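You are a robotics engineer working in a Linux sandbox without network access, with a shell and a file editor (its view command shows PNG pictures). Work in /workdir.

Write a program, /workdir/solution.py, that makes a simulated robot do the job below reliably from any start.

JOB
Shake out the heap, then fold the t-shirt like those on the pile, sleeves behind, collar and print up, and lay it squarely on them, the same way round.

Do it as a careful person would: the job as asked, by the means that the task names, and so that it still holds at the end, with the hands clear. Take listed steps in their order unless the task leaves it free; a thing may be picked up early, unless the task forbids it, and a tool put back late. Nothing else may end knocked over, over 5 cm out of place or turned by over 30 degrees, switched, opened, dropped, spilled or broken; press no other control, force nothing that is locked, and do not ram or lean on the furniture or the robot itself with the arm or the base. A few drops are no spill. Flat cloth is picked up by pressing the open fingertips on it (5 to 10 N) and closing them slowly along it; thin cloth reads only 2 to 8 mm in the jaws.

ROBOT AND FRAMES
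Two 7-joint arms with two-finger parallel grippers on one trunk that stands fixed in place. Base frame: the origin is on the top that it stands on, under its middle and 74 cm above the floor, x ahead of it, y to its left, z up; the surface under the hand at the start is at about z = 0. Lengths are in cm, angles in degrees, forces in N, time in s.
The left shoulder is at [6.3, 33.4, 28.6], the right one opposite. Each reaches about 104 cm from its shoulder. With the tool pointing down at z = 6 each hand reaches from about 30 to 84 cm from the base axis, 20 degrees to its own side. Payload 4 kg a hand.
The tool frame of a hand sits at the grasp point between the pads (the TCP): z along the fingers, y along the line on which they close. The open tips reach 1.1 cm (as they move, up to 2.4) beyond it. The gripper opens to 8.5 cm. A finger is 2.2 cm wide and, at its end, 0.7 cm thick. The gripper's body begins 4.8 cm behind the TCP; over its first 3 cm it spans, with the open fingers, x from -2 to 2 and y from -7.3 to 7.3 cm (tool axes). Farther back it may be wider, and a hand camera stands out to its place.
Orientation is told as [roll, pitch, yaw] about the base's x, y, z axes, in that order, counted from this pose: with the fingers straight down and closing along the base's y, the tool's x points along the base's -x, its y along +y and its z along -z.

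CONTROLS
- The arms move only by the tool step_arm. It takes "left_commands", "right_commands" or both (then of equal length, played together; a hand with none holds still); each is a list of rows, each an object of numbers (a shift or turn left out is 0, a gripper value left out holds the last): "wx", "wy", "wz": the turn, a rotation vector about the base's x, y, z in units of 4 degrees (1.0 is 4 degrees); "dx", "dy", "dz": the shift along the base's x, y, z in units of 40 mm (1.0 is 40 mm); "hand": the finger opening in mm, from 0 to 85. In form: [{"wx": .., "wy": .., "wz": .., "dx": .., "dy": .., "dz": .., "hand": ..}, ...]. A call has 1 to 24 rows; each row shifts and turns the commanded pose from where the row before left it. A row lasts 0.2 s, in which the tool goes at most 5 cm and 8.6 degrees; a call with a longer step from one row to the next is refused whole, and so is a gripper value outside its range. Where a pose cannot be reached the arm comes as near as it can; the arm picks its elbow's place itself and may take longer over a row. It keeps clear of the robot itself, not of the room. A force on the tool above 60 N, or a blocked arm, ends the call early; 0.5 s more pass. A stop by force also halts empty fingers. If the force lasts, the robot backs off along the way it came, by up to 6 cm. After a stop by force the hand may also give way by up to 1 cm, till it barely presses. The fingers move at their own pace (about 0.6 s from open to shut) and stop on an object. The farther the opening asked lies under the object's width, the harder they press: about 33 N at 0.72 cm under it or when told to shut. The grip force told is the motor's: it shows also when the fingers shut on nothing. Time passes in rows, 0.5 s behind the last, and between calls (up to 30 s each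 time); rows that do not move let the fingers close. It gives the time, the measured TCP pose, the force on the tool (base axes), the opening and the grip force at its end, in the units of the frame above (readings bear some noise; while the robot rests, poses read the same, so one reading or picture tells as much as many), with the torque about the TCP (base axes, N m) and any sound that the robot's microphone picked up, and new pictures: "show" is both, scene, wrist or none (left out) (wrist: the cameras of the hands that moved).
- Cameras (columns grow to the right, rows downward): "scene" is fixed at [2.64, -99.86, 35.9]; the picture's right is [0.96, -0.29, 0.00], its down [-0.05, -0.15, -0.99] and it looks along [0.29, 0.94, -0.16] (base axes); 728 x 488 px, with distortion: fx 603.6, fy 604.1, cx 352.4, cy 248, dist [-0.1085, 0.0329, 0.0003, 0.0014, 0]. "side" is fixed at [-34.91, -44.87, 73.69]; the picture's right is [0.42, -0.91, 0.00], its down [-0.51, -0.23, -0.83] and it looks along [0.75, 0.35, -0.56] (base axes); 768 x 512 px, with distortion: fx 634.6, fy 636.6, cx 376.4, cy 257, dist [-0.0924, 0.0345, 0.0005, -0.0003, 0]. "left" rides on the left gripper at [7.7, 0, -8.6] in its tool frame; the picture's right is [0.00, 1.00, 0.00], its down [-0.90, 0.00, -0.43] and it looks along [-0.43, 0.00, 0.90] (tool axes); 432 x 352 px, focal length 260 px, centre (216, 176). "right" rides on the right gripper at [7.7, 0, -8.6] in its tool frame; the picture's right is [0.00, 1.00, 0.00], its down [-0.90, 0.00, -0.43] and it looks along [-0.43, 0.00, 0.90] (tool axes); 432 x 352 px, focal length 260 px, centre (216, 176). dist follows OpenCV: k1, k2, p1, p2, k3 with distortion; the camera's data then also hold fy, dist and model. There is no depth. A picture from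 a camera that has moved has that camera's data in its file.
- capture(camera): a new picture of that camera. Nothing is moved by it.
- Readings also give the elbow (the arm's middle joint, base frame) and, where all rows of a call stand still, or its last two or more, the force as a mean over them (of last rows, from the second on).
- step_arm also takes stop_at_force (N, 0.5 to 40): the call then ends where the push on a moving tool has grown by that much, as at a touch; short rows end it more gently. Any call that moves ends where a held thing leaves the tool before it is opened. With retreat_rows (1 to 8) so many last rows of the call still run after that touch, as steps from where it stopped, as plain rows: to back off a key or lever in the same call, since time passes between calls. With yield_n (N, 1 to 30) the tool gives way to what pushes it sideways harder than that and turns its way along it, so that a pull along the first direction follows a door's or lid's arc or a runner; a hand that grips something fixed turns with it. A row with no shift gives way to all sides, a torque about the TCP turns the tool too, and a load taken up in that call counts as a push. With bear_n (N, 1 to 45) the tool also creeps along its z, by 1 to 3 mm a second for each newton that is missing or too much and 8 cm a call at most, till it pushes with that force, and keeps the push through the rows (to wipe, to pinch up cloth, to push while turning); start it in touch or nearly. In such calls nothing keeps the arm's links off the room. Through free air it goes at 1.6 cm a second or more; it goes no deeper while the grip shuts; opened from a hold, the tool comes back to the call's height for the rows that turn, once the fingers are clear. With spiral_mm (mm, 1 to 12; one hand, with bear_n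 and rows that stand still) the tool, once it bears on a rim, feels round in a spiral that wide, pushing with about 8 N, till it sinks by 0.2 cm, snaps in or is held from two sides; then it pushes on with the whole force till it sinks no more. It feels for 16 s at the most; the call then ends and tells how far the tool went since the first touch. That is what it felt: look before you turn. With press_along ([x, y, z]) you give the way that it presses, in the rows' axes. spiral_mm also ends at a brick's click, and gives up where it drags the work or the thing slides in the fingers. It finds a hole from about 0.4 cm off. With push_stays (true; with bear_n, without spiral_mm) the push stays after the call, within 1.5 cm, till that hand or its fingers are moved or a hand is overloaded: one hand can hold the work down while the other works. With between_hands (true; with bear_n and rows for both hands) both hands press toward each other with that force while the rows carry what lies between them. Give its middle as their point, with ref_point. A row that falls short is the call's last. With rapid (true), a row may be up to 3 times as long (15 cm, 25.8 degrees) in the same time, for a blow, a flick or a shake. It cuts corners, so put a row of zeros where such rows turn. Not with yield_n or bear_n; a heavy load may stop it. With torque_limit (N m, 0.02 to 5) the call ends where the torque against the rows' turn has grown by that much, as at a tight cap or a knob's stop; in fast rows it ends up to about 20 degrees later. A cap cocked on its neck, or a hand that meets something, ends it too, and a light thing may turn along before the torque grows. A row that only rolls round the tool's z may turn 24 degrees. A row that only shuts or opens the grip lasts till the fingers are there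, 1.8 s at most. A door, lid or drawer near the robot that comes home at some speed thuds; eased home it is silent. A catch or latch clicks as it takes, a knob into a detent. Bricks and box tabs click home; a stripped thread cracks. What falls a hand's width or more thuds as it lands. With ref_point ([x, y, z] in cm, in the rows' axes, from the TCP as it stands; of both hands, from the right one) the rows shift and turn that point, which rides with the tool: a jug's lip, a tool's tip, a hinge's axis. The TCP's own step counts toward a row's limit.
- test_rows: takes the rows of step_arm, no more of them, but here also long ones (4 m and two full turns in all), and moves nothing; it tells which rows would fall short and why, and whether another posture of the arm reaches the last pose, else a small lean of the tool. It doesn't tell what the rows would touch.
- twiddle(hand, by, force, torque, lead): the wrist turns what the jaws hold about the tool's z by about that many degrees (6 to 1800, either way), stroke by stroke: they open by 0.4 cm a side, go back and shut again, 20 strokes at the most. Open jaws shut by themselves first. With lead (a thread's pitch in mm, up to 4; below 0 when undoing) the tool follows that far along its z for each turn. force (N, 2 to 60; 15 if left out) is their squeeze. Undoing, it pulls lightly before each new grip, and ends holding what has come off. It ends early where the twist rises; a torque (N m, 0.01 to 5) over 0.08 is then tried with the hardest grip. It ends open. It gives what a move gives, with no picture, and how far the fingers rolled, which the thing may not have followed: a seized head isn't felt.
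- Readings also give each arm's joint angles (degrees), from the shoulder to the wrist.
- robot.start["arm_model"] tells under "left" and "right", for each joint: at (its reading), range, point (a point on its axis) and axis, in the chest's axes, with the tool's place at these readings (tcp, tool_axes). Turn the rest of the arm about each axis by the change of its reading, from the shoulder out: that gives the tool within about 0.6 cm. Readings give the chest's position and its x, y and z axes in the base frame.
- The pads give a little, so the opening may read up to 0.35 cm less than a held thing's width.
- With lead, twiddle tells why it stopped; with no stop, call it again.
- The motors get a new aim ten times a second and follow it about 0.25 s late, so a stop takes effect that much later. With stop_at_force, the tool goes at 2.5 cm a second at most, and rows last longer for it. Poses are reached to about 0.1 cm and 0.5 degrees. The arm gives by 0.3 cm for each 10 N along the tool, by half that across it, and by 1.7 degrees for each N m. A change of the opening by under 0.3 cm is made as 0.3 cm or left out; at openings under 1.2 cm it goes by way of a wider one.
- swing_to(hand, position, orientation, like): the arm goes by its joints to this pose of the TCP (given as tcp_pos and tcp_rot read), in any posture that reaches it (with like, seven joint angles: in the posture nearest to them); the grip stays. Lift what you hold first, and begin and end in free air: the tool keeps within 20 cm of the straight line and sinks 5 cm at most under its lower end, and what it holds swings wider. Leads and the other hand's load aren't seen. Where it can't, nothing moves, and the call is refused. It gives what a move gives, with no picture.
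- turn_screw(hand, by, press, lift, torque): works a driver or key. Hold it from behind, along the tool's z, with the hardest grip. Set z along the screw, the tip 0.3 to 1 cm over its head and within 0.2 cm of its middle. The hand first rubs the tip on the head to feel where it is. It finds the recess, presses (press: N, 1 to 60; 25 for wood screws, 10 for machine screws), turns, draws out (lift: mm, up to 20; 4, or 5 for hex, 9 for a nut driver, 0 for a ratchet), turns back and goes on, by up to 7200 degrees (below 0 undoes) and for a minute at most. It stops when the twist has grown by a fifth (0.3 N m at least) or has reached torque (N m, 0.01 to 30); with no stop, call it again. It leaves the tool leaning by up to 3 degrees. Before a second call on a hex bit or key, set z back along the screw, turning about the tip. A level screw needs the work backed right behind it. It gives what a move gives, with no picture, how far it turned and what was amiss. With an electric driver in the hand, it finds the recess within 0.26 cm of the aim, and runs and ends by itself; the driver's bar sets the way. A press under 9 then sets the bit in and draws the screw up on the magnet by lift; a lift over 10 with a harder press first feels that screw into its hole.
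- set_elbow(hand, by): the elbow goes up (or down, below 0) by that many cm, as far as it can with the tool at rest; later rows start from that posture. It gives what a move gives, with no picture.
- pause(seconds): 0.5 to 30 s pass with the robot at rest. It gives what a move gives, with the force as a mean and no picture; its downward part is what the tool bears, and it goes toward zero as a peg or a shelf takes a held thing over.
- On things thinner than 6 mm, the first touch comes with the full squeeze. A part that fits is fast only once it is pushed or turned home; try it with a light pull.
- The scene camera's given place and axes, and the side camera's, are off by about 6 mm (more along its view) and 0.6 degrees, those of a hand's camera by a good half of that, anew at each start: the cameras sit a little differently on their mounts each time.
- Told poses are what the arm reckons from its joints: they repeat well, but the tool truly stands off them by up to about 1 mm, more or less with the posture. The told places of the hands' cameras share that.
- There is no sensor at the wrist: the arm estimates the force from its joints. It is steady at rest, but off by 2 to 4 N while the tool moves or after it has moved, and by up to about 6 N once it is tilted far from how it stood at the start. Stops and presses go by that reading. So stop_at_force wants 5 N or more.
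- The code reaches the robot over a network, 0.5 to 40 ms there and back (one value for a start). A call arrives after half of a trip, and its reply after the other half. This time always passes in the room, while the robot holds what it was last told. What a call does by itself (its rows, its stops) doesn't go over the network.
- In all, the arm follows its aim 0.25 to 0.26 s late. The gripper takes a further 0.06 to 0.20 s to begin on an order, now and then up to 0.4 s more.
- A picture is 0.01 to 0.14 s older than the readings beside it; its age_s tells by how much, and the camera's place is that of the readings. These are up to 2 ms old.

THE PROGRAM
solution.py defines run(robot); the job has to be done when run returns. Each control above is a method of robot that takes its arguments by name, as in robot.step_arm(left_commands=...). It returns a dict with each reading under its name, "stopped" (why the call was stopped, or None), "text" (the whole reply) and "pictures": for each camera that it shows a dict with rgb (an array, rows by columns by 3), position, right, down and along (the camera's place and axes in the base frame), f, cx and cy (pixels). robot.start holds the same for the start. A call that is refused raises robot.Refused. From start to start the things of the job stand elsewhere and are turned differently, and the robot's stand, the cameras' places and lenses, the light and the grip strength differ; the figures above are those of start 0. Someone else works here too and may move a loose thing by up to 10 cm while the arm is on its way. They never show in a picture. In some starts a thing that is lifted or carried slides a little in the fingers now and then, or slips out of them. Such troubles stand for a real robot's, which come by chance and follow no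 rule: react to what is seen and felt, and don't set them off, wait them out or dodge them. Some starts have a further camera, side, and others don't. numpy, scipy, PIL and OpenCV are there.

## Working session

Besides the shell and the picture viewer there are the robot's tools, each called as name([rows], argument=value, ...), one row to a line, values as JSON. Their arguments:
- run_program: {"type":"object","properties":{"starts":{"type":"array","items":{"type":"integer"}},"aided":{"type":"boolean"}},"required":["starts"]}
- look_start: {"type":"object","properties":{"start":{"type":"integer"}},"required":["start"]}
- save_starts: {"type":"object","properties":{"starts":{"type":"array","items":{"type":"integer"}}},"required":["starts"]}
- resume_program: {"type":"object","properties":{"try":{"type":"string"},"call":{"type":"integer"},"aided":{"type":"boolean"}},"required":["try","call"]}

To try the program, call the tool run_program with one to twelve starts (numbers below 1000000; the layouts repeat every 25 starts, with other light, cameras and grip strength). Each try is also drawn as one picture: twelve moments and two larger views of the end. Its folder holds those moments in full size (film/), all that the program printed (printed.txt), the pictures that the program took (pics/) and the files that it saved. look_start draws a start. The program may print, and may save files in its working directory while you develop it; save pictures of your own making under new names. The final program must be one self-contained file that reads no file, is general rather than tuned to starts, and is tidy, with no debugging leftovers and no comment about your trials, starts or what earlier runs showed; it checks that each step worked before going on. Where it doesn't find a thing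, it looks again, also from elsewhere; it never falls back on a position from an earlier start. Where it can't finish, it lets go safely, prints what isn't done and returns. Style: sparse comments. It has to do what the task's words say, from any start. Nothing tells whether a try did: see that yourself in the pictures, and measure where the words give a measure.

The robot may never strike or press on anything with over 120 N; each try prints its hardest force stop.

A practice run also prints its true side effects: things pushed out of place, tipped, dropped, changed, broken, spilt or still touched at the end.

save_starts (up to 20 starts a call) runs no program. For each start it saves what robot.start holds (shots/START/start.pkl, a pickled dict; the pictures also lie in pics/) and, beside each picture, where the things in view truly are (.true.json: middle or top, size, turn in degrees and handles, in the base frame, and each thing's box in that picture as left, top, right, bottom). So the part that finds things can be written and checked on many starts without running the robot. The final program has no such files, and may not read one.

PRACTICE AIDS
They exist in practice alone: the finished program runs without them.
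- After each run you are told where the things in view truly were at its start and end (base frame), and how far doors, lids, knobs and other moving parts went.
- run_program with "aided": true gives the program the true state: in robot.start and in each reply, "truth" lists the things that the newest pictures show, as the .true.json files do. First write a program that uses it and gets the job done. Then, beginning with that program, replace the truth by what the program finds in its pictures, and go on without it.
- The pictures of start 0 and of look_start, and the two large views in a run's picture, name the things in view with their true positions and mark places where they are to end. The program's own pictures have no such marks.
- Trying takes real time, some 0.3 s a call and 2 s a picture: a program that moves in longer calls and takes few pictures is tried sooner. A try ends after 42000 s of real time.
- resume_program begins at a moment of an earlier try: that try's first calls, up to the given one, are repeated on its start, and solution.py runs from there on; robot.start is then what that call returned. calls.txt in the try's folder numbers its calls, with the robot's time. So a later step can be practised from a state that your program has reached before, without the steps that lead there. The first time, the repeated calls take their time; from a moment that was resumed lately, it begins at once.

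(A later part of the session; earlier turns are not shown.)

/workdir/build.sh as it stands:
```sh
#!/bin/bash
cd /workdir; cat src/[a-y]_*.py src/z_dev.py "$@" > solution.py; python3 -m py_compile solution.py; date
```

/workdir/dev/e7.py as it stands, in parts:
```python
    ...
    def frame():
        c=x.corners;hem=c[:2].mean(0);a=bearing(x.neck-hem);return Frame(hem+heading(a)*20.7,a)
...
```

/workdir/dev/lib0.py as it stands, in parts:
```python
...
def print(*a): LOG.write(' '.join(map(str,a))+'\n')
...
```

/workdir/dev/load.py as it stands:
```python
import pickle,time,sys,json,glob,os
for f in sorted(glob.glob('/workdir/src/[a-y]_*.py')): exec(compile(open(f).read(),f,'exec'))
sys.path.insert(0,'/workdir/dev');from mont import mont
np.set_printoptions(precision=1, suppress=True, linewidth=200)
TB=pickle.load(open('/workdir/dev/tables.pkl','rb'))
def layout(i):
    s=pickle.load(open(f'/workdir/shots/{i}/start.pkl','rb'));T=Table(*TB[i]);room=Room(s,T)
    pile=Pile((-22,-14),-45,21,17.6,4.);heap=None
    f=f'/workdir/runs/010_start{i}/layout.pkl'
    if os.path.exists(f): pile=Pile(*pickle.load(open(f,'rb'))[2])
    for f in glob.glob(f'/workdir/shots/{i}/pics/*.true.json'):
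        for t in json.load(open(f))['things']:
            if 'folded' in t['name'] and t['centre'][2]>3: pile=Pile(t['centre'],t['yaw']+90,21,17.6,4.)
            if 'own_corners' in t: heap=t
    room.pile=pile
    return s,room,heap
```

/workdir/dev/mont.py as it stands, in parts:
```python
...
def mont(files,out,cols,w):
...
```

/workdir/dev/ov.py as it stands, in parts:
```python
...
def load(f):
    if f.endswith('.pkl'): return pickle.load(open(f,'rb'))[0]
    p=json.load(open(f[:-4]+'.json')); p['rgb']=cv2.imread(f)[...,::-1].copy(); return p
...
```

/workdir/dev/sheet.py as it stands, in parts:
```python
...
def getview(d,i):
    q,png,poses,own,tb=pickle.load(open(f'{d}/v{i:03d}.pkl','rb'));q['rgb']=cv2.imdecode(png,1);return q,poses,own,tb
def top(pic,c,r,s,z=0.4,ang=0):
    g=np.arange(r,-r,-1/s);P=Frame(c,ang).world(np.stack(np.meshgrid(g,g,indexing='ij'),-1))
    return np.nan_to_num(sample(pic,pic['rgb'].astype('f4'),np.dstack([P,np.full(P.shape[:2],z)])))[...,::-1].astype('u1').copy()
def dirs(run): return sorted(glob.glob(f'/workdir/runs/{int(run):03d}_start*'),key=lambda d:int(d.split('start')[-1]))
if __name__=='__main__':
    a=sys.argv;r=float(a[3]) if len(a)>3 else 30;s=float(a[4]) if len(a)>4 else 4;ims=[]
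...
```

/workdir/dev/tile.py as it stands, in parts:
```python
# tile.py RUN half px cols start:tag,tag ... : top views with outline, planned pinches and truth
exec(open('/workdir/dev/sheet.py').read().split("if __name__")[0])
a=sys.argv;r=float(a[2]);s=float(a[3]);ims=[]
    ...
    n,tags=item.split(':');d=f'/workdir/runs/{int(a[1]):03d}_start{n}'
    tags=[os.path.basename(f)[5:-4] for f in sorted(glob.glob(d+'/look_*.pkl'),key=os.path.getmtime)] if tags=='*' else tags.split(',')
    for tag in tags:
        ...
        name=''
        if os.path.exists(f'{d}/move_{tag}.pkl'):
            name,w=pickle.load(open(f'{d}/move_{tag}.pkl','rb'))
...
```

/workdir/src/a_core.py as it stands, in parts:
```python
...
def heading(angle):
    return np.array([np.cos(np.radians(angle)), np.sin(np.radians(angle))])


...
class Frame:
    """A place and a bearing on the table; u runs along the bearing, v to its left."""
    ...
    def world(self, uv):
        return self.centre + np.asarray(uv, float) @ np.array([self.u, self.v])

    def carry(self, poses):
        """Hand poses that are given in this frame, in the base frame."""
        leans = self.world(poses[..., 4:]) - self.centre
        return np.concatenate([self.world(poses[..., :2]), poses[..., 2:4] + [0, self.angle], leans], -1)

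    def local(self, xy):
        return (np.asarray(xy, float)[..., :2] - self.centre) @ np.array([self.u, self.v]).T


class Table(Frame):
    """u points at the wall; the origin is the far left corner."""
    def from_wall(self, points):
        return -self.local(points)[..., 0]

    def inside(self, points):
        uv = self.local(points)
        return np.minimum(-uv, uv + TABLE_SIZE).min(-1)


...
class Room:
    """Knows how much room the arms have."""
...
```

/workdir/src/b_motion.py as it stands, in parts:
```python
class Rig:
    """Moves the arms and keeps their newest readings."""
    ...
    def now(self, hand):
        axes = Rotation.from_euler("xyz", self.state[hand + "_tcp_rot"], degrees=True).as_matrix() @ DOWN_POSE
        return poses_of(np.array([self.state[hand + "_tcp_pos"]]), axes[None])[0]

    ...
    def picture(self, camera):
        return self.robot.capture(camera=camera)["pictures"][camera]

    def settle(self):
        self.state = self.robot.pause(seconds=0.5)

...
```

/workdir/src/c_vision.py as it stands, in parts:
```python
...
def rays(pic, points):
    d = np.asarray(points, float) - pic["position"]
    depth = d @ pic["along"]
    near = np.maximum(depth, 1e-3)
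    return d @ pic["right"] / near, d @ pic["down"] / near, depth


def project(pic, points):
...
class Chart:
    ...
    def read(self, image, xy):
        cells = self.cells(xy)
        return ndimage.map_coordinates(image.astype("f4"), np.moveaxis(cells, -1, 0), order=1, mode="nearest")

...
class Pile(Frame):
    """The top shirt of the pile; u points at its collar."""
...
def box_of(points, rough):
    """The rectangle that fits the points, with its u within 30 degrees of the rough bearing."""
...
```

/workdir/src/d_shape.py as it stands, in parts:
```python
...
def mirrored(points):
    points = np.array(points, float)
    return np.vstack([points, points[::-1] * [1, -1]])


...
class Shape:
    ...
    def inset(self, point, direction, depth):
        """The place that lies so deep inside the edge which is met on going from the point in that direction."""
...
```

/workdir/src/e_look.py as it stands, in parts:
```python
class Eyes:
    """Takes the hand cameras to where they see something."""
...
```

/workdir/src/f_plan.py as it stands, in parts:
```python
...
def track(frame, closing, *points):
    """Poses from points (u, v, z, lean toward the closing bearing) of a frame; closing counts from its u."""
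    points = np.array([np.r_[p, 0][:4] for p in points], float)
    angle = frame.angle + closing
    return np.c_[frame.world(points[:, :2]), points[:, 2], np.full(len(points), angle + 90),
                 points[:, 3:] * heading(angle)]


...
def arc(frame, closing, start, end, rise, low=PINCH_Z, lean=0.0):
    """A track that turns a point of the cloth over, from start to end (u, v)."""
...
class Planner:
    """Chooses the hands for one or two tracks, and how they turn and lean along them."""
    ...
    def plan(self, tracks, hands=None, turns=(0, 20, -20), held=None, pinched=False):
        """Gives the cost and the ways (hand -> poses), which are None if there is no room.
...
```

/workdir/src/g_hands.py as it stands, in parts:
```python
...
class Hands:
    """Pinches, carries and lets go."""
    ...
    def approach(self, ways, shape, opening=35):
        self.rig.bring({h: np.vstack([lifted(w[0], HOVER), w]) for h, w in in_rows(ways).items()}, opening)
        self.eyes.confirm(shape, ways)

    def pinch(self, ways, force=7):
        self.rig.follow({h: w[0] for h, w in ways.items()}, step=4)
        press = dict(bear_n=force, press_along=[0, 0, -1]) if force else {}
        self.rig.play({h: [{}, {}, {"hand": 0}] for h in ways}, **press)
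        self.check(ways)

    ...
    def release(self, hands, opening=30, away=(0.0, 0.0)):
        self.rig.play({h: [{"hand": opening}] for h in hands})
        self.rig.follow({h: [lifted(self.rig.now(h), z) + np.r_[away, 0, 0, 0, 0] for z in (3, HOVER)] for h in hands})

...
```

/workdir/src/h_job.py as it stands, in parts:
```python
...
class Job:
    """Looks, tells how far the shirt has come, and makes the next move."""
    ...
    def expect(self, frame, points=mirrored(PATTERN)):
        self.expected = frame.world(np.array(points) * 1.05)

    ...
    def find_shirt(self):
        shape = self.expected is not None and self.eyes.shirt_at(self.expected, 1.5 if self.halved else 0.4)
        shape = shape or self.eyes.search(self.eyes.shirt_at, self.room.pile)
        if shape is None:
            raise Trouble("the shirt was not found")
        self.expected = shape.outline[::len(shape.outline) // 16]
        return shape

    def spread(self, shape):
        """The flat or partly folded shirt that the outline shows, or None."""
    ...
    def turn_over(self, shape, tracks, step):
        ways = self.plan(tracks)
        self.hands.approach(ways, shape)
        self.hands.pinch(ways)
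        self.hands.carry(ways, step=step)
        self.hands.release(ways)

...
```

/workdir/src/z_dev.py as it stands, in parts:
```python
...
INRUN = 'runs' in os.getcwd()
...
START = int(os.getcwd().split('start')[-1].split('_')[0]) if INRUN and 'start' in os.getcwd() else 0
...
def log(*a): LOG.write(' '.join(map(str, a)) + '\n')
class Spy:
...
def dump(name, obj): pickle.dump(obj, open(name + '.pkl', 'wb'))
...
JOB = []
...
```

View /workdir/start0/pics/000_side.png

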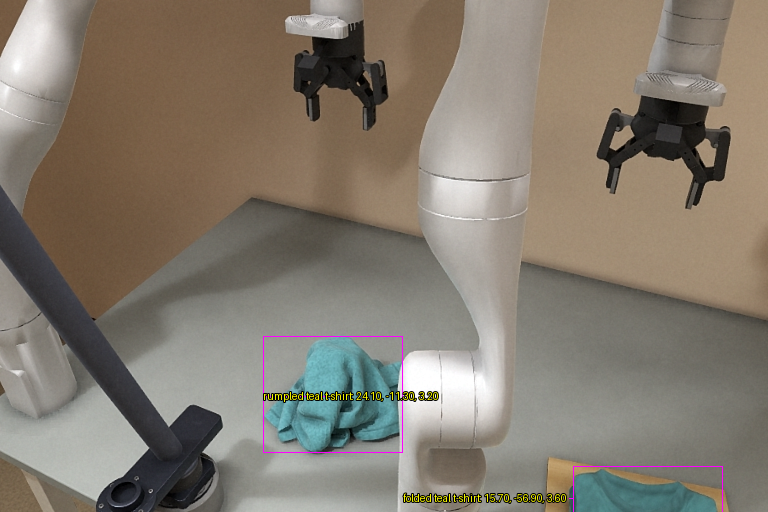

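```bash
cd /workdir; python3 dev/tile.py 15 17 8 4 200:5,e0,e1,e2 202:9,e0,e1,e2 207:8,e0,e1,e2 208:9,e0,e1,e2; cat runs/015_start200/log.txt | tail -32 | cut -c1-220
```

```text
#113 [1144s t=240.3] pause/0 pile_at>look_at>settle  
#114 capture right look_at>view>picture
#115 [1147s t=243.8] step_arm/14 look_at>bring>travel  r [5.2, -54.5, 33.2] F[-2.2, 0.1, 0.8] w8.51/0.1 q[-77, -12, 31, 114, -11, 82, 34]
#116 [1147s t=244.6] set_elbow/0 bring>travel>raise_elbow  r [5.3, -54.6, 33.2] F[-2.2, -0.4, 1.3] w8.51/0.0 q[-76, -12, 31, 114, -11, 82, 34]
#117 [1148s t=245.6] pause/0 pile_at>look_at>settle  
#118 capture right look_at>view>picture
PILE [ 16.  -56.9] [11.8 22.3 18.2  4.1]
#119 [1151s t=250.4] step_arm/19 approach>bring>travel  r [41.8, -3.2, 14.0] F[-3.8, -0.3, 0.8] w6.05/0.2 q[30, 33, -14, 96, 9, 52, -104]
#120 [1152s t=251.3] set_elbow/0 bring>travel>raise_elbow  r [41.8, -3.3, 14.0] F[-3.9, -0.2, 0.9] w6.05/0.1 q[30, 32, -14, 96, 9, 52, -104]
#121 capture right confirm>view>picture
MOVE stack {'r': ([41.8, -3.2, 4.0, 303.9], [8.0, -58.6, 8.6])}
#122 [1156s t=252.7] step_arm/3 step>stack>pinch  r [41.8, -3.2, 4.0] F[-2.9, -0.6, -0.9] w6.05/0.1 q[32, 42, -12, 101, 13, 38, -107]
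#123 [1193s t=255.5] step_arm/3 step>stack>pinch  r [42.0, -3.1, 3.0] F[-4.2, 1.3, 5.7] w0.45/38.2 q[32, 43, -11, 102, 13, 35, -107]
#124 [1218s t=257.5] step_arm/7 step>stack>carry  r [31.3, -10.3, 30.7] F[-4.3, 1.3, 0.8] w0.45/37.4 q[28, 6, -16, 101, 2, 74, -100]
#125 [1257s t=260.8] step_arm/13 _logged_step>step>stack  r [29.7, -54.1, 31.0] F[-2.6, 2.4, 0.7] w0.38/37.6 q[-20, 2, 22, 105, 0, 74, -36]
#126 [1303s t=263.6] step_arm/11 _logged_step>step>stack  r [8.1, -58.4, 8.6] F[-1.4, 0.5, 2.0] w0.38/37.0 q[-64, 19, 28, 139, -22, 25, 32]
#127 [1319s t=264.7] step_arm/1 step>stack>release  r [8.0, -58.5, 8.6] F[-2.9, 1.7, 0.3] w4.99/0.0 q[-64, 19, 28, 139, -22, 25, 32]
#128 [1329s t=265.8] step_arm/3 step>stack>release  r [7.1, -58.7, 18.6] F[-2.3, 1.5, -0.4] w4.99/0.1 q[-53, 3, 37, 130, -2, 48, 13]
HISTORY ['tips', 'hem', 'side 1', 'side -1', 'half', 'stack']
#129 [1330s t=267.5] step_arm/5 look_at>bring>travel  r [13.5, -51.8, 34.9] F[-2.3, 2.4, -0.5] w8.48/0.0 q[-44, -28, 12, 119, 8, 75, -6]
#130 [1331s t=269.2] swing_to/7 bring>travel>raise_elbow  r [13.5, -51.8, 34.9] F[-0.6, -1.3, 0.9] w8.48/0.0 q[-67, -26, 2, 118, 0, 74, 9]
#131 [1332s t=270.3] pause/0 after>look_at>settle  
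#132 capture right look_at>view>picture
END 32 {'name': 'rumpled teal t-shirt', 'centre': [15.6, -56.5, 6.3], 'corners': [[9.1, -67.2, 7.1], [28.6, -59.2, 5.1], [25.2, -47.7, 5.2], [5.6, -51.0, 7.3]], 'top_z': 10.0, 'own_corners': [[23.2, -49.7, 5.1], [21.7, -
#133 [1334s t=272.4] step_arm/6 look_at>bring>travel  r [19.1, -69.4, 33.1] F[-3.7, 1.7, 0.9] w8.48/0.1 q[-67, 20, 3, 78, 1, 94, -20]
#134 [1335s t=273.4] pause/0 after>look_at>settle  
#135 capture right look_at>view>picture
END 33 {'name': 'rumpled teal t-shirt', 'centre': [15.6, -56.5, 6.3], 'corners': [[9.1, -67.2, 7.1], [28.6, -59.2, 5.1], [25.2, -47.7, 5.2], [5.6, -51.0, 7.3]], 'top_z': 10.0, 'own_corners': [[23.2, -49.7, 5.1], [21.7, -
#136 [1337s t=276.6] step_arm/12 look_at>bring>travel  r [3.6, -60.0, 33.2] F[-1.8, 1.2, -0.5] w8.48/0.2 q[-82, 1, 26, 103, -10, 86, -71]
#137 [1337s t=277.6] pause/0 after>look_at>settle  
#138 capture right look_at>view>picture
END 34 {'name': 'rumpled teal t-shirt', 'centre': [15.6, -56.5, 6.3], 'corners': [[9.1, -67.2, 7.1], [28.6, -59.2, 5.1], [25.2, -47.7, 5.2], [5.6, -51.0, 7.3]], 'top_z': 10.0, 'own_corners': [[23.2, -49.7, 5.1], [21.7, -
```

View /workdir/dev/a.png

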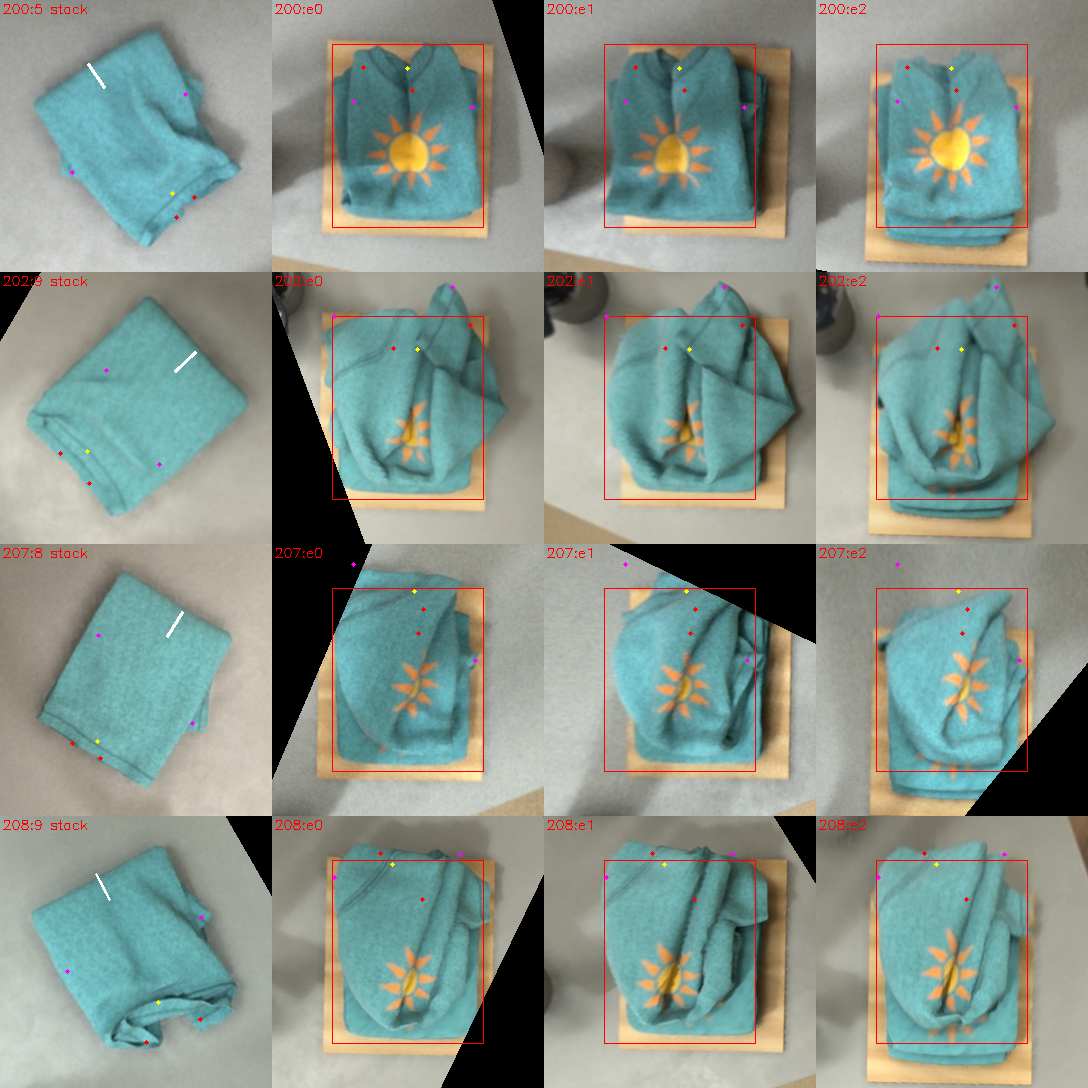

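```bash
cd /workdir; cat dev/x_common.py dev/e8.py; for s in 200 202 207; do grep -E "^(LOOK|MOVE|SPREAD|PILE|TABLE)|release" runs/015_start$s/log.txt | tail -14 | cut -c1-170; echo; done; head -5 runs/015_start202/calls.txt; wc -l runs/015_start202/calls.txt; tail -3 runs/015_start202/log.txt | cut -c1-100
cat > /tmp/lay.py <<'E'
exec(open('/workdir/dev/load.py').read())
for i in range(25):
    s,room,heap=layout(i);p=room.pile;T=room.table
    pts=p.world([(11.5+d,0) for d in (0,20)])
    print(i,p.centre,round(p.angle),'table ang',round(T.angle),'wall',T.from_wall(np.zeros(2)).round(),'collar edge/20cm beyond: inside',T.inside(pts),'reach',np.linalg.norm(pts-room.arms['right'].shoulder[:2],axis=1),'fold reach',np.linalg.norm(p.world((-10,0))-room.arms['right'].shoulder[:2]).round())
E
python3 /tmp/lay.py
```

```text
class X:
    def __init__(s,robot,pile=False):
        s.robot=robot=Spy(robot)
        import pickle
        s.table=Table(*pickle.load(open('/workdir/dev/tables.pkl','rb'))[START%25])
        st=pickle.load(open(f'/workdir/shots/{START%25}/start.pkl','rb'))
        s.room=Room(st,s.table);s.rig=Rig(robot,s.room);s.eyes=Eyes(s.rig);s.hands=Hands(s.rig)
        f=f'/workdir/runs/010_start{START%25}/layout.pkl'
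        s.room.pile=Pile(*pickle.load(open(f,'rb'))[2]) if os.path.exists(f) else None
    def look(s,tag,c,h=57,pts=None):
        v=s.eyes.look_at(at(c,0) if pts is None else np.c_[pts,0*pts[:,0]],h);t=s.robot.truth
        log('LOOK',tag,v.id,t.get('own_corners'),t.get('neck'),t.get('lies_open'),t.get('top_z'))
        dump('look_'+tag,(v.id,t,c));return v
    @property
    def corners(s): return np.array(s.robot.truth['own_corners'])[:,:2]
    @property
    def neck(s): return np.array(s.robot.truth['neck'])[:2]
    def shake(s,hands,d,n=2):
        r=[dict(dx=d[0]/4*k,dy=d[1]/4*k,dz=d[2]/4*k) for k in (1,0,-1,0)]*n
        s.rig.play({h:r for h in hands},rapid=True)
def run(robot):
    robot=Spy(robot)
    table=find_table(list(robot.start['pictures'].values()))
    log('TABLE',table.centre,table.angle,pickle.load(open('/workdir/dev/tables.pkl','rb'))[START%25])
    room=Room(robot.start,table);rig=Rig(robot,room);eyes=Eyes(rig)
    poses={h:rig.now(h) for h in HANDS}
    views=[View(p,room,poses,c if c in HANDS else None) for c,p in robot.start['pictures'].items()]
    for h in HANDS: rig.raise_elbow(h)
    pile=eyes.find_pile(views)
    log('PILE',pile and (pile.centre,pile.angle,pile.length,pile.width,pile.top))
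    dump('layout',(table.centre,table.angle,pile and (pile.centre,pile.angle,pile.length,pile.width,pile.top)))
    c=np.array(robot.truth['centre'])[:2]
    for k,(h,sl) in enumerate([(46,(0,0)),(44,(.3,0)),(44,(0,.3)),(44,(0,-.3))]):
        try: v=eyes.look_at(at(c,2),h,sl)
        except Trouble as e: log('TROUBLE',e);continue
        t=robot.truth;log('LOOK',k,v.id,t);dump(f'look_h{k}',(v.id,t,c))
SPREAD [1] [43.9 -3.6] 212 misfit 0.36 missing 1.4 beyond 0.8 hem 0.0..0.8 sides [[-1.4, -0.3, 1.5], [-0.2, -0.1, 0.0]]
MOVE side -1 {'l': ([53.1, 19.5, 2.7, 572.3], [59.8, 8.9, 3.3]), 'r': ([22.7, 1.0, 2.7, 392.3], [29.4, -9.6, 3.3])}
#83 [959s t=175.1] step_arm/1 fold_side>turn_over>release  l [59.6, 9.1, 2.9] F[1.1, 2.7, 3.9] w3.04/0.1 q[26, 60, 0, 61, 6, 68, 118] | r [29.2, -9.7, 3.0] F[-2.6, 0.4, 2
#84 [969s t=177.0] step_arm/3 fold_side>turn_over>release  l [59.6, 9.0, 12.8] F[0.1, -0.6, 1.6] w3.04/0.1 q[27, 54, 0, 56, 5, 80, 120] | r [29.2, -9.7, 13.0] F[-2.9, 0.6
LOOK 4 area 722 sun 0 at [43.9 -2.6] views 1 hems [3.8, 4.5] open 0.49 top 3.2
SPREAD [-1, 1] [43.7 -3.2] 211 misfit 0.49 missing 2.0 beyond 0.7 hem -0.5..0.7 sides [[-2.0, -0.9, 1.0], [-1.0, -0.2, 0.9]]
MOVE half {'r': ([63.5, 2.9, 2.7, 500.9], [32.3, -17.8, 4.5]), 'l': ([57.9, 13.5, 2.7, 480.9], [25.4, -6.4, 4.5])}
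#100 [1113s t=213.9] step_arm/1 fold_hem>turn_over>release  l [25.4, -6.4, 4.3] F[1.6, 0.8, 0.7] w3.04/0.0 q[48, 40, 4, 121, -71, 32, -100] | r [31.9, -17.9, 4.0] F[-3.5,
#101 [1129s t=215.9] step_arm/3 fold_hem>turn_over>release  l [25.4, -6.2, 14.1] F[1.9, -0.1, -0.2] w3.04/0.2 q[53, 26, 12, 117, -53, 43, -121] | r [32.2, -17.9, 14.1] F[
LOOK 5 area 370 sun 0 at [34.3 -8.2] views 1 hems [] open 0.26 top 5.0
PILE [ 16.  -56.9] [11.8 22.3 18.2  4.1]
MOVE stack {'r': ([41.8, -3.2, 4.0, 303.9], [8.0, -58.6, 8.6])}
#127 [1319s t=264.7] step_arm/1 step>stack>release  r [8.0, -58.5, 8.6] F[-2.9, 1.7, 0.3] w4.99/0.0 q[-64, 19, 28, 139, -22, 25, 32]
#128 [1329s t=265.8] step_arm/3 step>stack>release  r [7.1, -58.7, 18.6] F[-2.3, 1.5, -0.4] w4.99/0.1 q[-53, 3, 37, 130, -2, 48, 13]

#121 [1020s t=209.2] step_arm/1 fold_side>turn_over>release  l [30.0, 22.8, 3.1] F[-0.4, 0.7, -0.3] w3.0/0.0 q[8, 32, -13, 138, 12, 14, 15] | r [53.6, -0.6, 3.0] F[0.5, 0
#122 [1030s t=210.3] step_arm/3 fold_side>turn_over>release  l [30.1, 22.8, 13.0] F[-1.3, 1.8, -1.7] w3.0/0.0 q[-2, 15, -24, 132, 3, 37, 23] | r [53.6, -0.7, 12.8] F[-1.1
LOOK 7 area 799 sun 0 at [38.8 10.5] views 1 hems [] open 0.51 top 3.5
SPREAD [-1, 1] [38.2 11.2] 134 misfit 0.29 missing 0.8 beyond 1.2 hem 0.7..1.2 sides [[-0.6, -0.3, -0.1], [-0.8, -0.4, -0.1]]
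LOOK 8 area 759 sun 0 at [39.4 11.4] views 1 hems [] open 0.51 top 3.5
SPREAD [-1, 1] [39.1 11.7] 132 misfit 0.47 missing 1.2 beyond 0.5 hem -0.3..0.2 sides [[-1.2, -0.6, -0.3], [-1.0, -0.6, -0.0]]
MOVE half {'r': ([48.0, -7.4, 2.7, 402.3], [22.1, 19.6, 4.5]), 'l': ([57.6, 1.8, 2.7, 402.3], [32.8, 29.3, 4.5])}
#144 [1228s t=254.1] step_arm/1 fold_hem>turn_over>release  l [32.7, 29.2, 4.1] F[-1.7, 0.4, 0.4] w3.0/0.1 q[2, 42, 21, 121, -38, 54, 8] | r [22.0, 19.5, 4.2] F[0.3, -0.3
#145 [1239s t=255.2] step_arm/3 fold_hem>turn_over>release  l [32.6, 29.2, 14.2] F[-0.8, -0.4, -0.4] w3.0/0.2 q[6, 28, 25, 118, -29, 67, -4] | r [22.0, 19.6, 14.2] F[-0.5
LOOK 9 area 390 sun 0 at [31.7 19.8] views 1 hems [] open 0.27 top 3.8
PILE [-23.3 -11.9] [-20.6  22.4  19.1   3.4]
MOVE stack {'r': ([37.4, 13.7, 4.0, 42.8], [-30.9, -9.1, 7.9])}
#172 [1444s t=311.0] step_arm/1 step>stack>release  r [-31.0, -9.1, 7.9] F[0.2, 0.1, -0.2] w5.04/0.0 q[129, 38, -26, 105, 24, 43, -100]
#173 [1453s t=312.8] step_arm/3 step>stack>release  r [-31.9, -8.8, 17.9] F[0.4, 0.9, -0.6] w5.04/0.0 q[127, 30, -31, 96, 18, 59, -94]

SPREAD [1] [38.3 -1. ] 149 misfit 0.59 missing 1.6 beyond 0.8 hem 0.2..0.8 sides [[-1.6, -1.1, 1.6], [-0.2, -0.1, 0.0]]
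MOVE side -1 {'r': ([62.8, 0.5, 2.7, 329.1], [57.0, -9.1, 3.3]), 'l': ([34.6, 18.9, 2.7, 329.1], [28.1, 8.1, 3.3])}
#129 [1172s t=239.8] step_arm/1 fold_side>turn_over>release  l [28.0, 8.1, 3.1] F[1.6, 1.7, 3.0] w3.04/0.1 q[92, 46, 37, 118, -7, 37, -24] | r [56.9, -9.1, 2.9] F[1.2, 0.
#130 [1184s t=241.6] step_arm/3 fold_side>turn_over>release  l [28.0, 8.1, 13.1] F[-0.9, 3.2, -1.2] w3.04/0.1 q[98, 34, 45, 114, -1, 52, -24] | r [56.9, -9.1, 12.6] F[2.4
LOOK 7 area 705 sun 0 at [39.6 -0.3] views 1 hems [5.6] open 0.47 top 3.8
SPREAD [-1, 1] [38.7 -0.5] 149 misfit 0.60 missing 1.9 beyond 1.0 hem 0.1..1.0 sides [[-1.9, -1.6, 1.0], [-0.3, -0.1, 0.1]]
MOVE half {'r': ([53.8, -15.5, 2.7, 239.3], [20.5, 2.6, 4.5]), 'l': ([60.2, -5.6, 2.7, 219.3], [27.2, 13.9, 4.5])}
#144 [1322s t=273.6] step_arm/1 fold_hem>turn_over>release  l [27.1, 14.0, 3.9] F[0.4, 0.9, 0.3] w2.96/0.1 q[20, 31, -15, 138, -8, 12, 116] | r [20.6, 2.7, 4.3] F[-0.7, 2
#145 [1334s t=274.7] step_arm/3 fold_hem>turn_over>release  l [27.1, 14.0, 14.0] F[-1.8, -0.2, -2.2] w3.0/0.1 q[18, 13, -16, 131, -9, 36, 114] | r [20.5, 2.4, 14.1] F[1.4
LOOK 8 area 358 sun 0 at [29.1  3.5] views 1 hems [] open 0.25 top 3.7
PILE [ 37.1 -40.6] [22.9 21.7 17.5  4.8]
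MOVE stack {'r': ([36.0, -1.4, 4.0, 58.3], [29.8, -43.7, 9.3])}
#171 [1542s t=320.8] step_arm/1 step>stack>release  r [29.8, -43.8, 9.4] F[2.7, 1.2, -0.7] w5.04/0.0 q[-27, 18, -3, 137, 2, 26, 136]
#172 [1549s t=321.9] step_arm/3 step>stack>release  r [28.8, -44.2, 19.4] F[0.9, 1.0, -1.3] w5.04/0.0 q[-30, 2, -4, 128, 0, 50, 139]

1 2.2 s capture
2 2.4 s capture
3 2.4 s capture
4 2.5 s capture
5 5.9 s step_arm
183 runs/015_start202/calls.txt
#182 [1464s t=330.4] pause/0 after>look_at>settle  
#183 capture right look_at>view>picture
END 47 {'name': 'rumpled teal t-shirt', 'centre': [-20.9, -13.0, 6.5], 'corners': [[-28.2, -24.7, 3.
0 [ 15.7 -56.9] 11 table ang 0 wall 75.0 collar edge/20cm beyond: inside [26.5 27.5] reach [30.2 44.4] fold reach 26.0
1 [ 28.1 -40.4] 39 table ang 44 wall 50.0 collar edge/20cm beyond: inside [33.2 26.9] reach [31.  48.2] fold reach 20.0
2 [-23.7 -11.9] -20 table ang -45 wall 49.0 collar edge/20cm beyond: inside [32.6 29.3] reach [25.6 10.5] fold reach 46.0
3 [-22.2 -16.2] -69 table ang -46 wall 55.0 collar edge/20cm beyond: inside [28.3 20.6] reach [24.8 21. ] fold reach 41.0
4 [ 39.  -41.7] 27 table ang 45 wall 54.0 collar edge/20cm beyond: inside [28.4 22.2] reach [43.4 61.3] fold reach 27.0
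5 [ 17.4 -57.1] 13 table ang 0 wall 74.0 collar edge/20cm beyond: inside [24.5 25.9] reach [31.2 45.4] fold reach 26.0
6 [ 16.1 -56.3] -13 table ang 0 wall 75.0 collar edge/20cm beyond: inside [24.4 20. ] reach [33.5 50.9] fold reach 21.0
7 [ 36.2 -40.8] 23 table ang 45 wall 54.0 collar edge/20cm beyond: inside [32.2 24.8] reach [40.9 59.4] fold reach 24.0
8 [-22.3 -17.1] -64 table ang -45 wall 54.0 collar edge/20cm beyond: inside [18.5 12. ] reach [23.9 18.9] fold reach 41.0
9 [-19.8 -10.6] -46 table ang -46 wall 54.0 collar edge/20cm beyond: inside [28.4 28.3] reach [22.7  4. ] fold reach 44.0
10 [ 26.5 -41.4] 53 table ang 45 wall 50.0 collar edge/20cm beyond: inside [30.9 29.3] reach [27.4 42.9] fold reach 22.0
11 [ 14.3 -54.8] 17 table ang 0 wall 74.0 collar edge/20cm beyond: inside [29.8 29.6] reach [26.7 40.4] fold reach 25.0
12 [-17.6 -13.9] -58 table ang -46 wall 54.0 collar edge/20cm beyond: inside [25.2 20.7] reach [19.9 10.5] fold reach 40.0
13 [ 37. -39.] 47 table ang 45 wall 55.0 collar edge/20cm beyond: inside [35.5 24.5] reach [38.9 55.2] fold reach 28.0
14 [ 13.1 -56.4] 14 table ang 0 wall 75.0 collar edge/20cm beyond: inside [24.4 29.2] reach [27.5 40.8] fold reach 26.0
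15 [ 38.8 -49.6] 48 table ang 45 wall 49.0 collar edge/20cm beyond: inside [34.4 25.6] reach [41.3 54.3] fold reach 35.0
16 [ 38.3 -40.2] 50 table ang 44 wall 55.0 collar edge/20cm beyond: inside [35.6 24.5] reach [39.7 55.2] fold reach 30.0
17 [ 42.3 -55.2] 21 table ang 44 wall 51.0 collar edge/20cm beyond: inside [21.4 13.4] reach [50.4 66.6] fold reach 37.0
18 [-18.2 -14.6] -21 table ang -46 wall 55.0 collar edge/20cm beyond: inside [31.6 28.7] reach [19.7  8.9] fold reach 40.0
19 [-20.8 -17.9] -63 table ang -45 wall 54.0 collar edge/20cm beyond: inside [30.1 23.8] reach [22.1 18.1] fold reach 39.0
20 [-19.7 -16.2] -66 table ang -45 wall 55.0 collar edge/20cm beyond: inside [30.5 23.3] reach [22.  17.6] fold reach 40.0
21 [-18.1 -15.4] -20 table ang -45 wall 55.0 collar edge/20cm beyond: inside [31.1 28.3] reach [19.   8.5] fold reach 40.0
22 [-22.1 -15.2] -13 table ang -44 wall 54.0 collar edge/20cm beyond: inside [30.2 32.8] reach [22.8 11.3] fold reach 43.0
23 [ 18.1 -55.8] -10 table ang 0 wall 75.0 collar edge/20cm beyond: inside [23.5 20.2] reach [34.1 51.5] fold reach 21.0
24 [-22. -14.] -45 table ang -46 wall 56.0 collar edge/20cm beyond: inside [24.6 24.8] reach [22.6  6.6] fold reach 44.0
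```

```bash
cd /workdir; ls runs | head -40 | tr '\n' ' '; grep -nE "^LOOK|capture.*look_at" runs/015_start202/log.txt | tail -14 | cut -c1-100; grep -nE "^LOOK|capture.*look_at" runs/015_start207/log.txt | tail -12 | cut -c1-100;  grep -nE "^LOOK|capture.*look_at" runs/015_start200/log.txt | tail -12 | cut -c1-100; cat runs/015_start202/pics/*000*scene*.json | head -30; ls runs/015_start202/pics | head; ls runs/015_start207/pics | head -5
```

```text
002_start1 004_start0 005_start0 006_start0 007_start0 007_start25 007_start50 007_start75 008_start0 009_start0 010_start0 010_start1 010_start10 010_start11 010_start12 010_start13 010_start14 010_start15 010_start16 010_start17 010_start18 010_start19 010_start2 010_start20 010_start21 010_start22 010_start23 010_start3 010_start4 010_start5 010_start6 010_start7 010_start8 010_start9 011_start300 011_start325 011_start350 011_start375 011_start400 011_start425 132:#112 capture left look_at>view>picture
133:LOOK 6 area 1092 sun 0 at [41.1 13.4] views 2 hems [6.9, 7.4] open 0.72 top 3.5
150:#127 capture left look_at>view>picture
151:LOOK 7 area 799 sun 0 at [38.8 10.5] views 1 hems [] open 0.51 top 3.5
162:#136 capture right look_at>view>picture
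163:LOOK 8 area 759 sun 0 at [39.4 11.4] views 1 hems [] open 0.51 top 3.5
178:#149 capture right look_at>view>picture
179:LOOK 9 area 390 sun 0 at [31.7 19.8] views 1 hems [] open 0.27 top 3.8
184:#154 capture right look_at>view>picture
187:#157 capture right look_at>view>picture
190:#160 capture right look_at>view>picture
209:#176 capture right look_at>view>picture
214:#180 capture right look_at>view>picture
218:#183 capture right look_at>view>picture
142:#121 capture left look_at>view>picture
143:LOOK 6 area 1045 sun 0 at [41.   2.3] views 2 hems [6.3, 7.0] open 0.69 top 3.2
159:#135 capture right look_at>view>picture
160:LOOK 7 area 705 sun 0 at [39.6 -0.3] views 1 hems [5.6] open 0.47 top 3.8
178:#151 capture left look_at>view>picture
179:LOOK 8 area 358 sun 0 at [29.1  3.5] views 1 hems [] open 0.25 top 3.7
184:#156 capture right look_at>view>picture
187:#159 capture right look_at>view>picture
190:#162 capture right look_at>view>picture
207:#176 capture right look_at>view>picture
211:#179 capture right look_at>view>picture
216:#183 capture right look_at>view>picture
86:#74 capture right look_at>view>picture
87:LOOK 3 area 1093 sun 0 at [42.  0.] views 1 hems [4.3, 7.0] open 0.72 top 3.2
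103:#88 capture left look_at>view>picture
104:LOOK 4 area 722 sun 0 at [43.9 -2.6] views 1 hems [3.8, 4.5] open 0.49 top 3.2
124:#106 capture right look_at>view>picture
125:LOOK 5 area 370 sun 0 at [34.3 -8.2] views 1 hems [] open 0.26 top 5.0
130:#111 capture right look_at>view>picture
133:#114 capture right look_at>view>picture
137:#118 capture right look_at>view>picture
154:#132 capture right look_at>view>picture
158:#135 capture right look_at>view>picture
162:#138 capture right look_at>view>picture
{"position": [85.05, 68.44, 40.06], "right": [-0.6219, 0.7831, 0.0], "down": [0.1573, 0.1249, -0.9796], "along": [-0.7671, -0.6092, -0.2008], "f": 603.6, "cx": 352.4, "cy": 248.0, "fy": 604.1, "dist": [-0.1085, 0.0329, 0.0003, 0.0014, 0], "model": "radial", "age_s": 0.085}000_left.json
000_left.png
000_right.json
000_right.png
000_scene.json
000_scene.png
000_side.json
000_side.png
001_scene.json
001_scene.png
000_left.json
000_left.png
000_right.json
000_right.png
000_scene.json
```

```bash
cd /workdir; python3 dev/tile.py 15 28 5 4 200:3,4 202:6,7,8 207:6,7 208:7,8 203:4,5 205:9
```

```text
(no output)
```

View /workdir/dev/a.png

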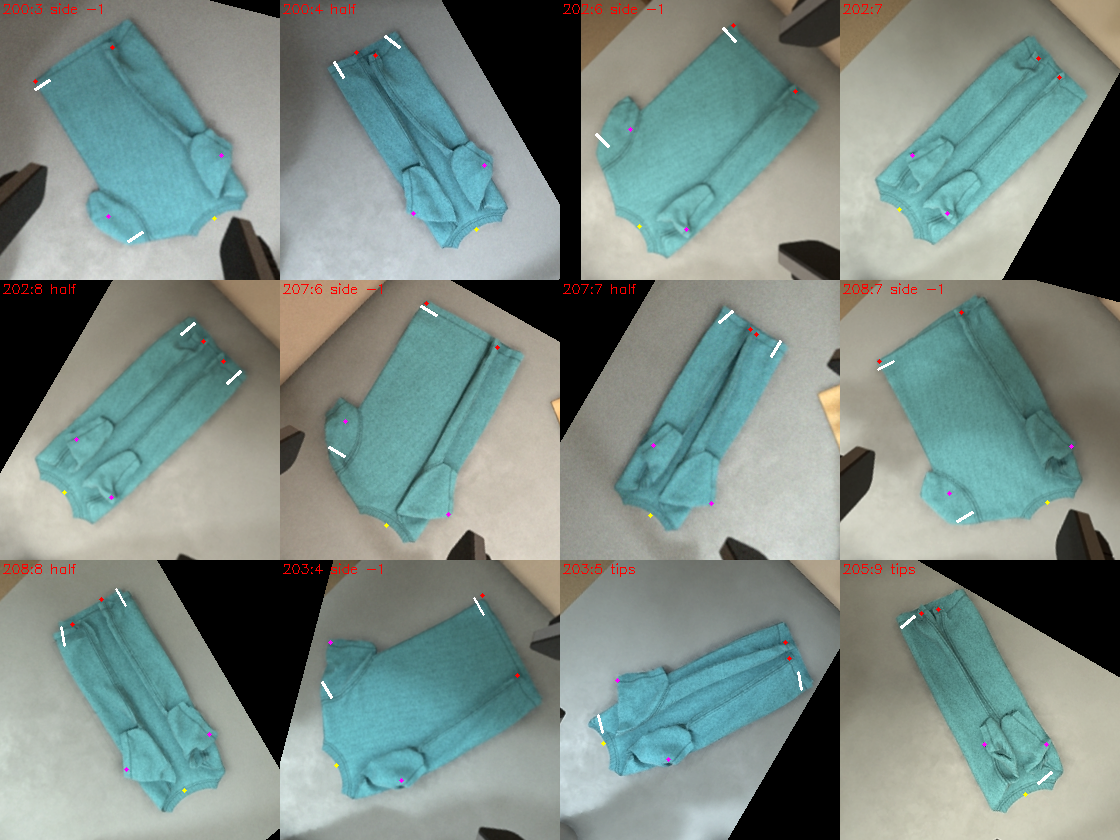

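```bash
cd /workdir; ls runs | grep -v '^01[0-5]_start[0-9]*$' | tr '\n' ' '
cat > dev/r0.py <<'E'
# resumed-run harness
RUNNO = int(os.path.basename(os.getcwd())[:3]) if INRUN else 0
def resumed(robot, src):
    robot = Spy(robot); d = f'/workdir/runs/{src}'
    job = Job.__new__(Job)
    st = pickle.load(open(f'/workdir/shots/{START%25}/start.pkl', 'rb'))
    if 'arm_model' in robot.start: st = robot.start
    job.room = Room(st, Table(*pickle.load(open(d + '/v000.pkl', 'rb'))[4]))
    p = pickle.load(open(d + '/pile.pkl', 'rb')); dump('pile', p)
    job.room.pile = Pile(p['centre'], p['angle'], p['length'], p['width'], p['top'])
    job.rig = Rig(robot, job.room); job.eyes, job.planner = Eyes(job.rig), Planner(job.room); job.hands = Hands(job.rig, job.eyes)
    job.places = job.expected = job.frame = None; job.folded, job.halved = frozenset(), False; job.history = []
    JOB.append(job); job.rig.settle(); job.eyes.confirm = lambda *a: None
    return job
SN = []
def snap(job, hand, tag, cams=('scene', 'side'), r=24):
    p = job.rig.now(hand)[:3] * [1, 1, .55]; ims = []
    for cam in cams:
        try: pic = job.rig.picture(cam)
        except Exception: continue
        u, v = project(pic, p); k = pic['f'] * r / rays(pic, p)[2]
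        M = np.array([[k / 140, 0, u - k], [0, k / 140, v - k]], 'f4')
        im = cv2.warpAffine(pic['rgb'][..., ::-1], M, (280, 280), flags=cv2.WARP_INVERSE_MAP | cv2.INTER_CUBIC)
        cv2.putText(im, f'{RUNNO} {tag}', (2, 13), 0, .45, (0, 0, 255), 1); cv2.imwrite(f'snap_{len(SN):02d}.png', im); SN.append(1)
E
cat > dev/r1.py <<'E'
def collar_fold(job, shape, frame, du=1.7, dv=2.0):
    half = job.room.pile.width / 2
    cs = [shape.inset(frame.world((15, s * (half - 2))), s * frame.v, dv) for s in (1, -1)]
    cs = [shape.inset(c, frame.u, du) for c in cs]
    job.history.append('collar')
    tracks = [arc(frame, 180, (u, v), (-u - 0.5, v), 15, 4.5, 20) for u, v in frame.local(cs)]
    job.turn_over(shape, tracks, 3.5)
    job.expect(frame, mirrored([(-22, half + 1), (2, half + 1)])); job.halved = True
def trial(job, ang, u, opening, z, tag, back=0):
    shape = job.find_shirt()
    box, size = box_of(shape.chart.xy[shape.mask], ang); log('BOX', box.centre, box.angle, size)
    fold = Frame(shape.inset(box.world((-9, 0)), -box.u, 0), box.angle)
    job.history.append(tag)
    t = track(fold, 0, (u, 0, 4), (u + back * .3, 0, (4 + z) / 2), (u + back, 0, z))
    ways = job.planner.plan([t], hands=('right',), turns=(0,))[1]
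    job.hands.approach(ways, shape, opening); job.hands.pinch(ways); snap(job, 'right', tag + ' pinch', ('scene',))
    job.hands.carry(ways, slice(1, 2), 3); snap(job, 'right', tag + ' mid', ('scene',))
    job.hands.carry(ways, slice(2, 3), 3); snap(job, 'right', tag + ' top')
    job.hands.carry({h: w[::-1] for h, w in ways.items()}, slice(1, None), 3)
    job.hands.release(ways, 50)
def run(robot):
    job = resumed(robot, '015_start202')
    job.frame = Frame((38.6, 11.4), 133); job.folded = frozenset({1, -1}); job.expect(job.frame, mirrored([(-22, 10), (22, 10)]))
    shape = job.find_shirt(); sp = job.spread(shape)
    collar_fold(job, shape, sp.frame)
    ang = sp.frame.angle + 180
    trial(job, ang, 1.5, 60, 14, 'edge14', 3)
    trial(job, ang, 6, 70, 22, 'third', 5)
    trial(job, ang, 11, 70, 19, 'mid')
    job.find_shirt()
E
./build.sh dev/r0.py dev/r1.py
```

```text
002_start1 004_start0 005_start0 006_start0 007_start0 007_start25 007_start50 007_start75 008_start0 009_start0 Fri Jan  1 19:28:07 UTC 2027
```

resume_program(try="015_start202", call=136, aided=true)

```text
start 202: the program ran to its end; ended at 314 s after 64 calls; force stops 0; side effects: none; picture: runs/016_start202/film.png
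truly, at the start (base frame, cm): rumpled teal t-shirt middle [13.8, 12.1, 3.2], its own corners (two of the hem, then the upper outer ends) [[9.0, 18.5, 0.1], [13.7, 12.9, 0.1], [8.3, 2.6, 0.1], [17.2, 21.0, 0.1]], the middle of its top edge [16.6, 3.9, 0.5], 21% lying open
truly, at the end (base frame, cm): rumpled teal t-shirt middle [44.8, 5.8, 2.3], its own corners (two of the hem, then the upper outer ends) [[51.5, 8.7, 0.7], [46.0, 3.6, 4.0], [42.0, 1.8, 2.7], [53.4, 10.0, 0.5]], the middle of its top edge [47.6, 1.0, 2.1], 20% lying open
```

```bash
cd /workdir; cat > dev/snaps.py <<'E'
# snaps.py cols RUN... : montage of the snapshots and the top views
import sys,glob,cv2,subprocess,numpy as np
sys.path.insert(0,'/workdir/dev');from mont import mont
exec(open('/workdir/dev/sheet.py').read().split("if __name__")[0])
ims=[]
for run in sys.argv[2:]:
    d=glob.glob(f'/workdir/runs/{int(run):03d}_start*')[0]
    for f in sorted(glob.glob(d+'/snap_*.png')+glob.glob(d+'/look_*.pkl'),key=os.path.getmtime):
        if f.endswith('png'): ims.append(cv2.imread(f));continue
        tag=os.path.basename(f)[5:-4];i,t,c=pickle.load(open(f,'rb'));ang=0;z=1.5;r=17.5;s=8
        if tag[0]=='e': pl=pickle.load(open(d+'/pile.pkl','rb'));ang=pl['angle'];z=6.2
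        elif os.path.exists(f'{d}/shape_{tag}.pkl') and np.ptp(pickle.load(open(f'{d}/shape_{tag}.pkl','rb'))[0],axis=0).max()>35: r,s=28,5
        im=top(getview(d,i)[0],c,r,s,z,ang);F=Frame(c,ang);im=np.clip(im*(205/max(np.percentile(im,97),1)),0,255).astype('u1')
        px=lambda P:((r-F.local(np.atleast_2d(P))[:,::-1])*s).astype('i4')
        if tag[0]=='e': cv2.polylines(im,[px(F.world(mirrored([(-11.45,9.45),(11.45,9.45)])))],True,(0,0,255),1)
        for k,p in enumerate(t.get('own_corners',[])+[t.get('neck',[0,0,0])]): cv2.circle(im,tuple(map(int,px(p[:2])[0])),2,[(0,0,255),(255,0,255),(0,255,255)][k//2],-1)
        if os.path.exists(f'{d}/move_{tag}.pkl'):
            for k in pickle.load(open(f'{d}/move_{tag}.pkl','rb'))[1].values(): e=heading(k[0,3]+90)*1.75;cv2.polylines(im,[px([k[0,:2]-e,k[0,:2]+e])],False,(255,255,255),2)
        cv2.putText(im,f"{run}:{tag} top {t.get('top_z')}",(2,13),0,.45,(0,0,255),1);ims.append(im)
mont(ims,'/workdir/dev/a.png',int(sys.argv[1]),int(os.environ.get('W',230)))
E
python3 dev/snaps.py 6 16; grep -E "BOX|pinch|LOOK" runs/016_start202/log.txt | cut -c1-150
```

```text
LOOK 0 area 790 sun 0 at [39.5 11.4] views 1 hems [] open 0.51 top 3.5
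#9 [873s t=245.4] step_arm/3 collar_fold>turn_over>pinch  l [31.3, 30.6, 2.9] F[-0.1, -1.3, 10.5] w3.52/0.9 q[-7, 42, 9, 121, -28, 48, -4] | r [20.7, 
#10 [887s t=247.0] step_arm/3 collar_fold>turn_over>pinch  l [31.3, 30.7, 3.0] F[0.1, -1.0, 6.3] w0.24/35.1 q[-7, 42, 9, 121, -28, 48, -4] | r [20.9, 
LOOK 1 area 382 sun 40 at [47.5  3. ] views 1 hems [] open 0.27 top 3.6
BOX [47.8  2.8] 316.1974398695931 [21.8 18.1]
#21 [969s t=267.8] step_arm/3 run>trial>pinch  r [40.9, 9.4, 4.0] F[1.0, 0.1, -0.1] w6.0/0.2 q[49, 49, -3, 84, 3, 47, -6]
#22 [997s t=270.6] step_arm/3 run>trial>pinch  r [41.0, 9.5, 2.8] F[-0.1, -0.8, 7.1] w0.4/35.0 q[49, 50, -2, 84, 3, 46, -7]
LOOK 2 area 372 sun 32 at [44.6  5.5] views 1 hems [] open 0.26 top 3.6
BOX [44.8  5.4] 313.6974398695931 [21.3 18. ]
#36 [1067s t=284.0] step_arm/3 run>trial>pinch  r [41.9, 8.5, 3.9] F[-0.3, -0.6, -0.6] w7.03/0.0 q[48, 49, -3, 84, 3, 47, -8]
#37 [1112s t=286.9] step_arm/3 run>trial>pinch  r [41.9, 8.6, 3.0] F[-0.3, -0.4, 6.9] w0.68/25.2 q[48, 50, -3, 84, 3, 46, -8]
LOOK 3 area 291 sun 21 at [43.   7.6] views 1 hems [] open 0.2 top 6.5
BOX [43.2  7.8] 319.6974398695931 [18.5 18.3]
#51 [1260s t=301.4] step_arm/3 run>trial>pinch  r [46.4, 5.2, 4.0] F[0.6, 0.5, -1.0] w7.03/0.2 q[41, 50, -4, 82, 4, 49, 4]
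#52 [1323s t=304.3] step_arm/3 run>trial>pinch  r [46.3, 5.4, 2.9] F[-0.2, 1.2, 6.9] w0.53/23.3 q[41, 51, -4, 82, 4, 47, 4]
LOOK 4 area 283 sun 16 at [45.4  6. ] views 1 hems [] open 0.2 top 6.2
```

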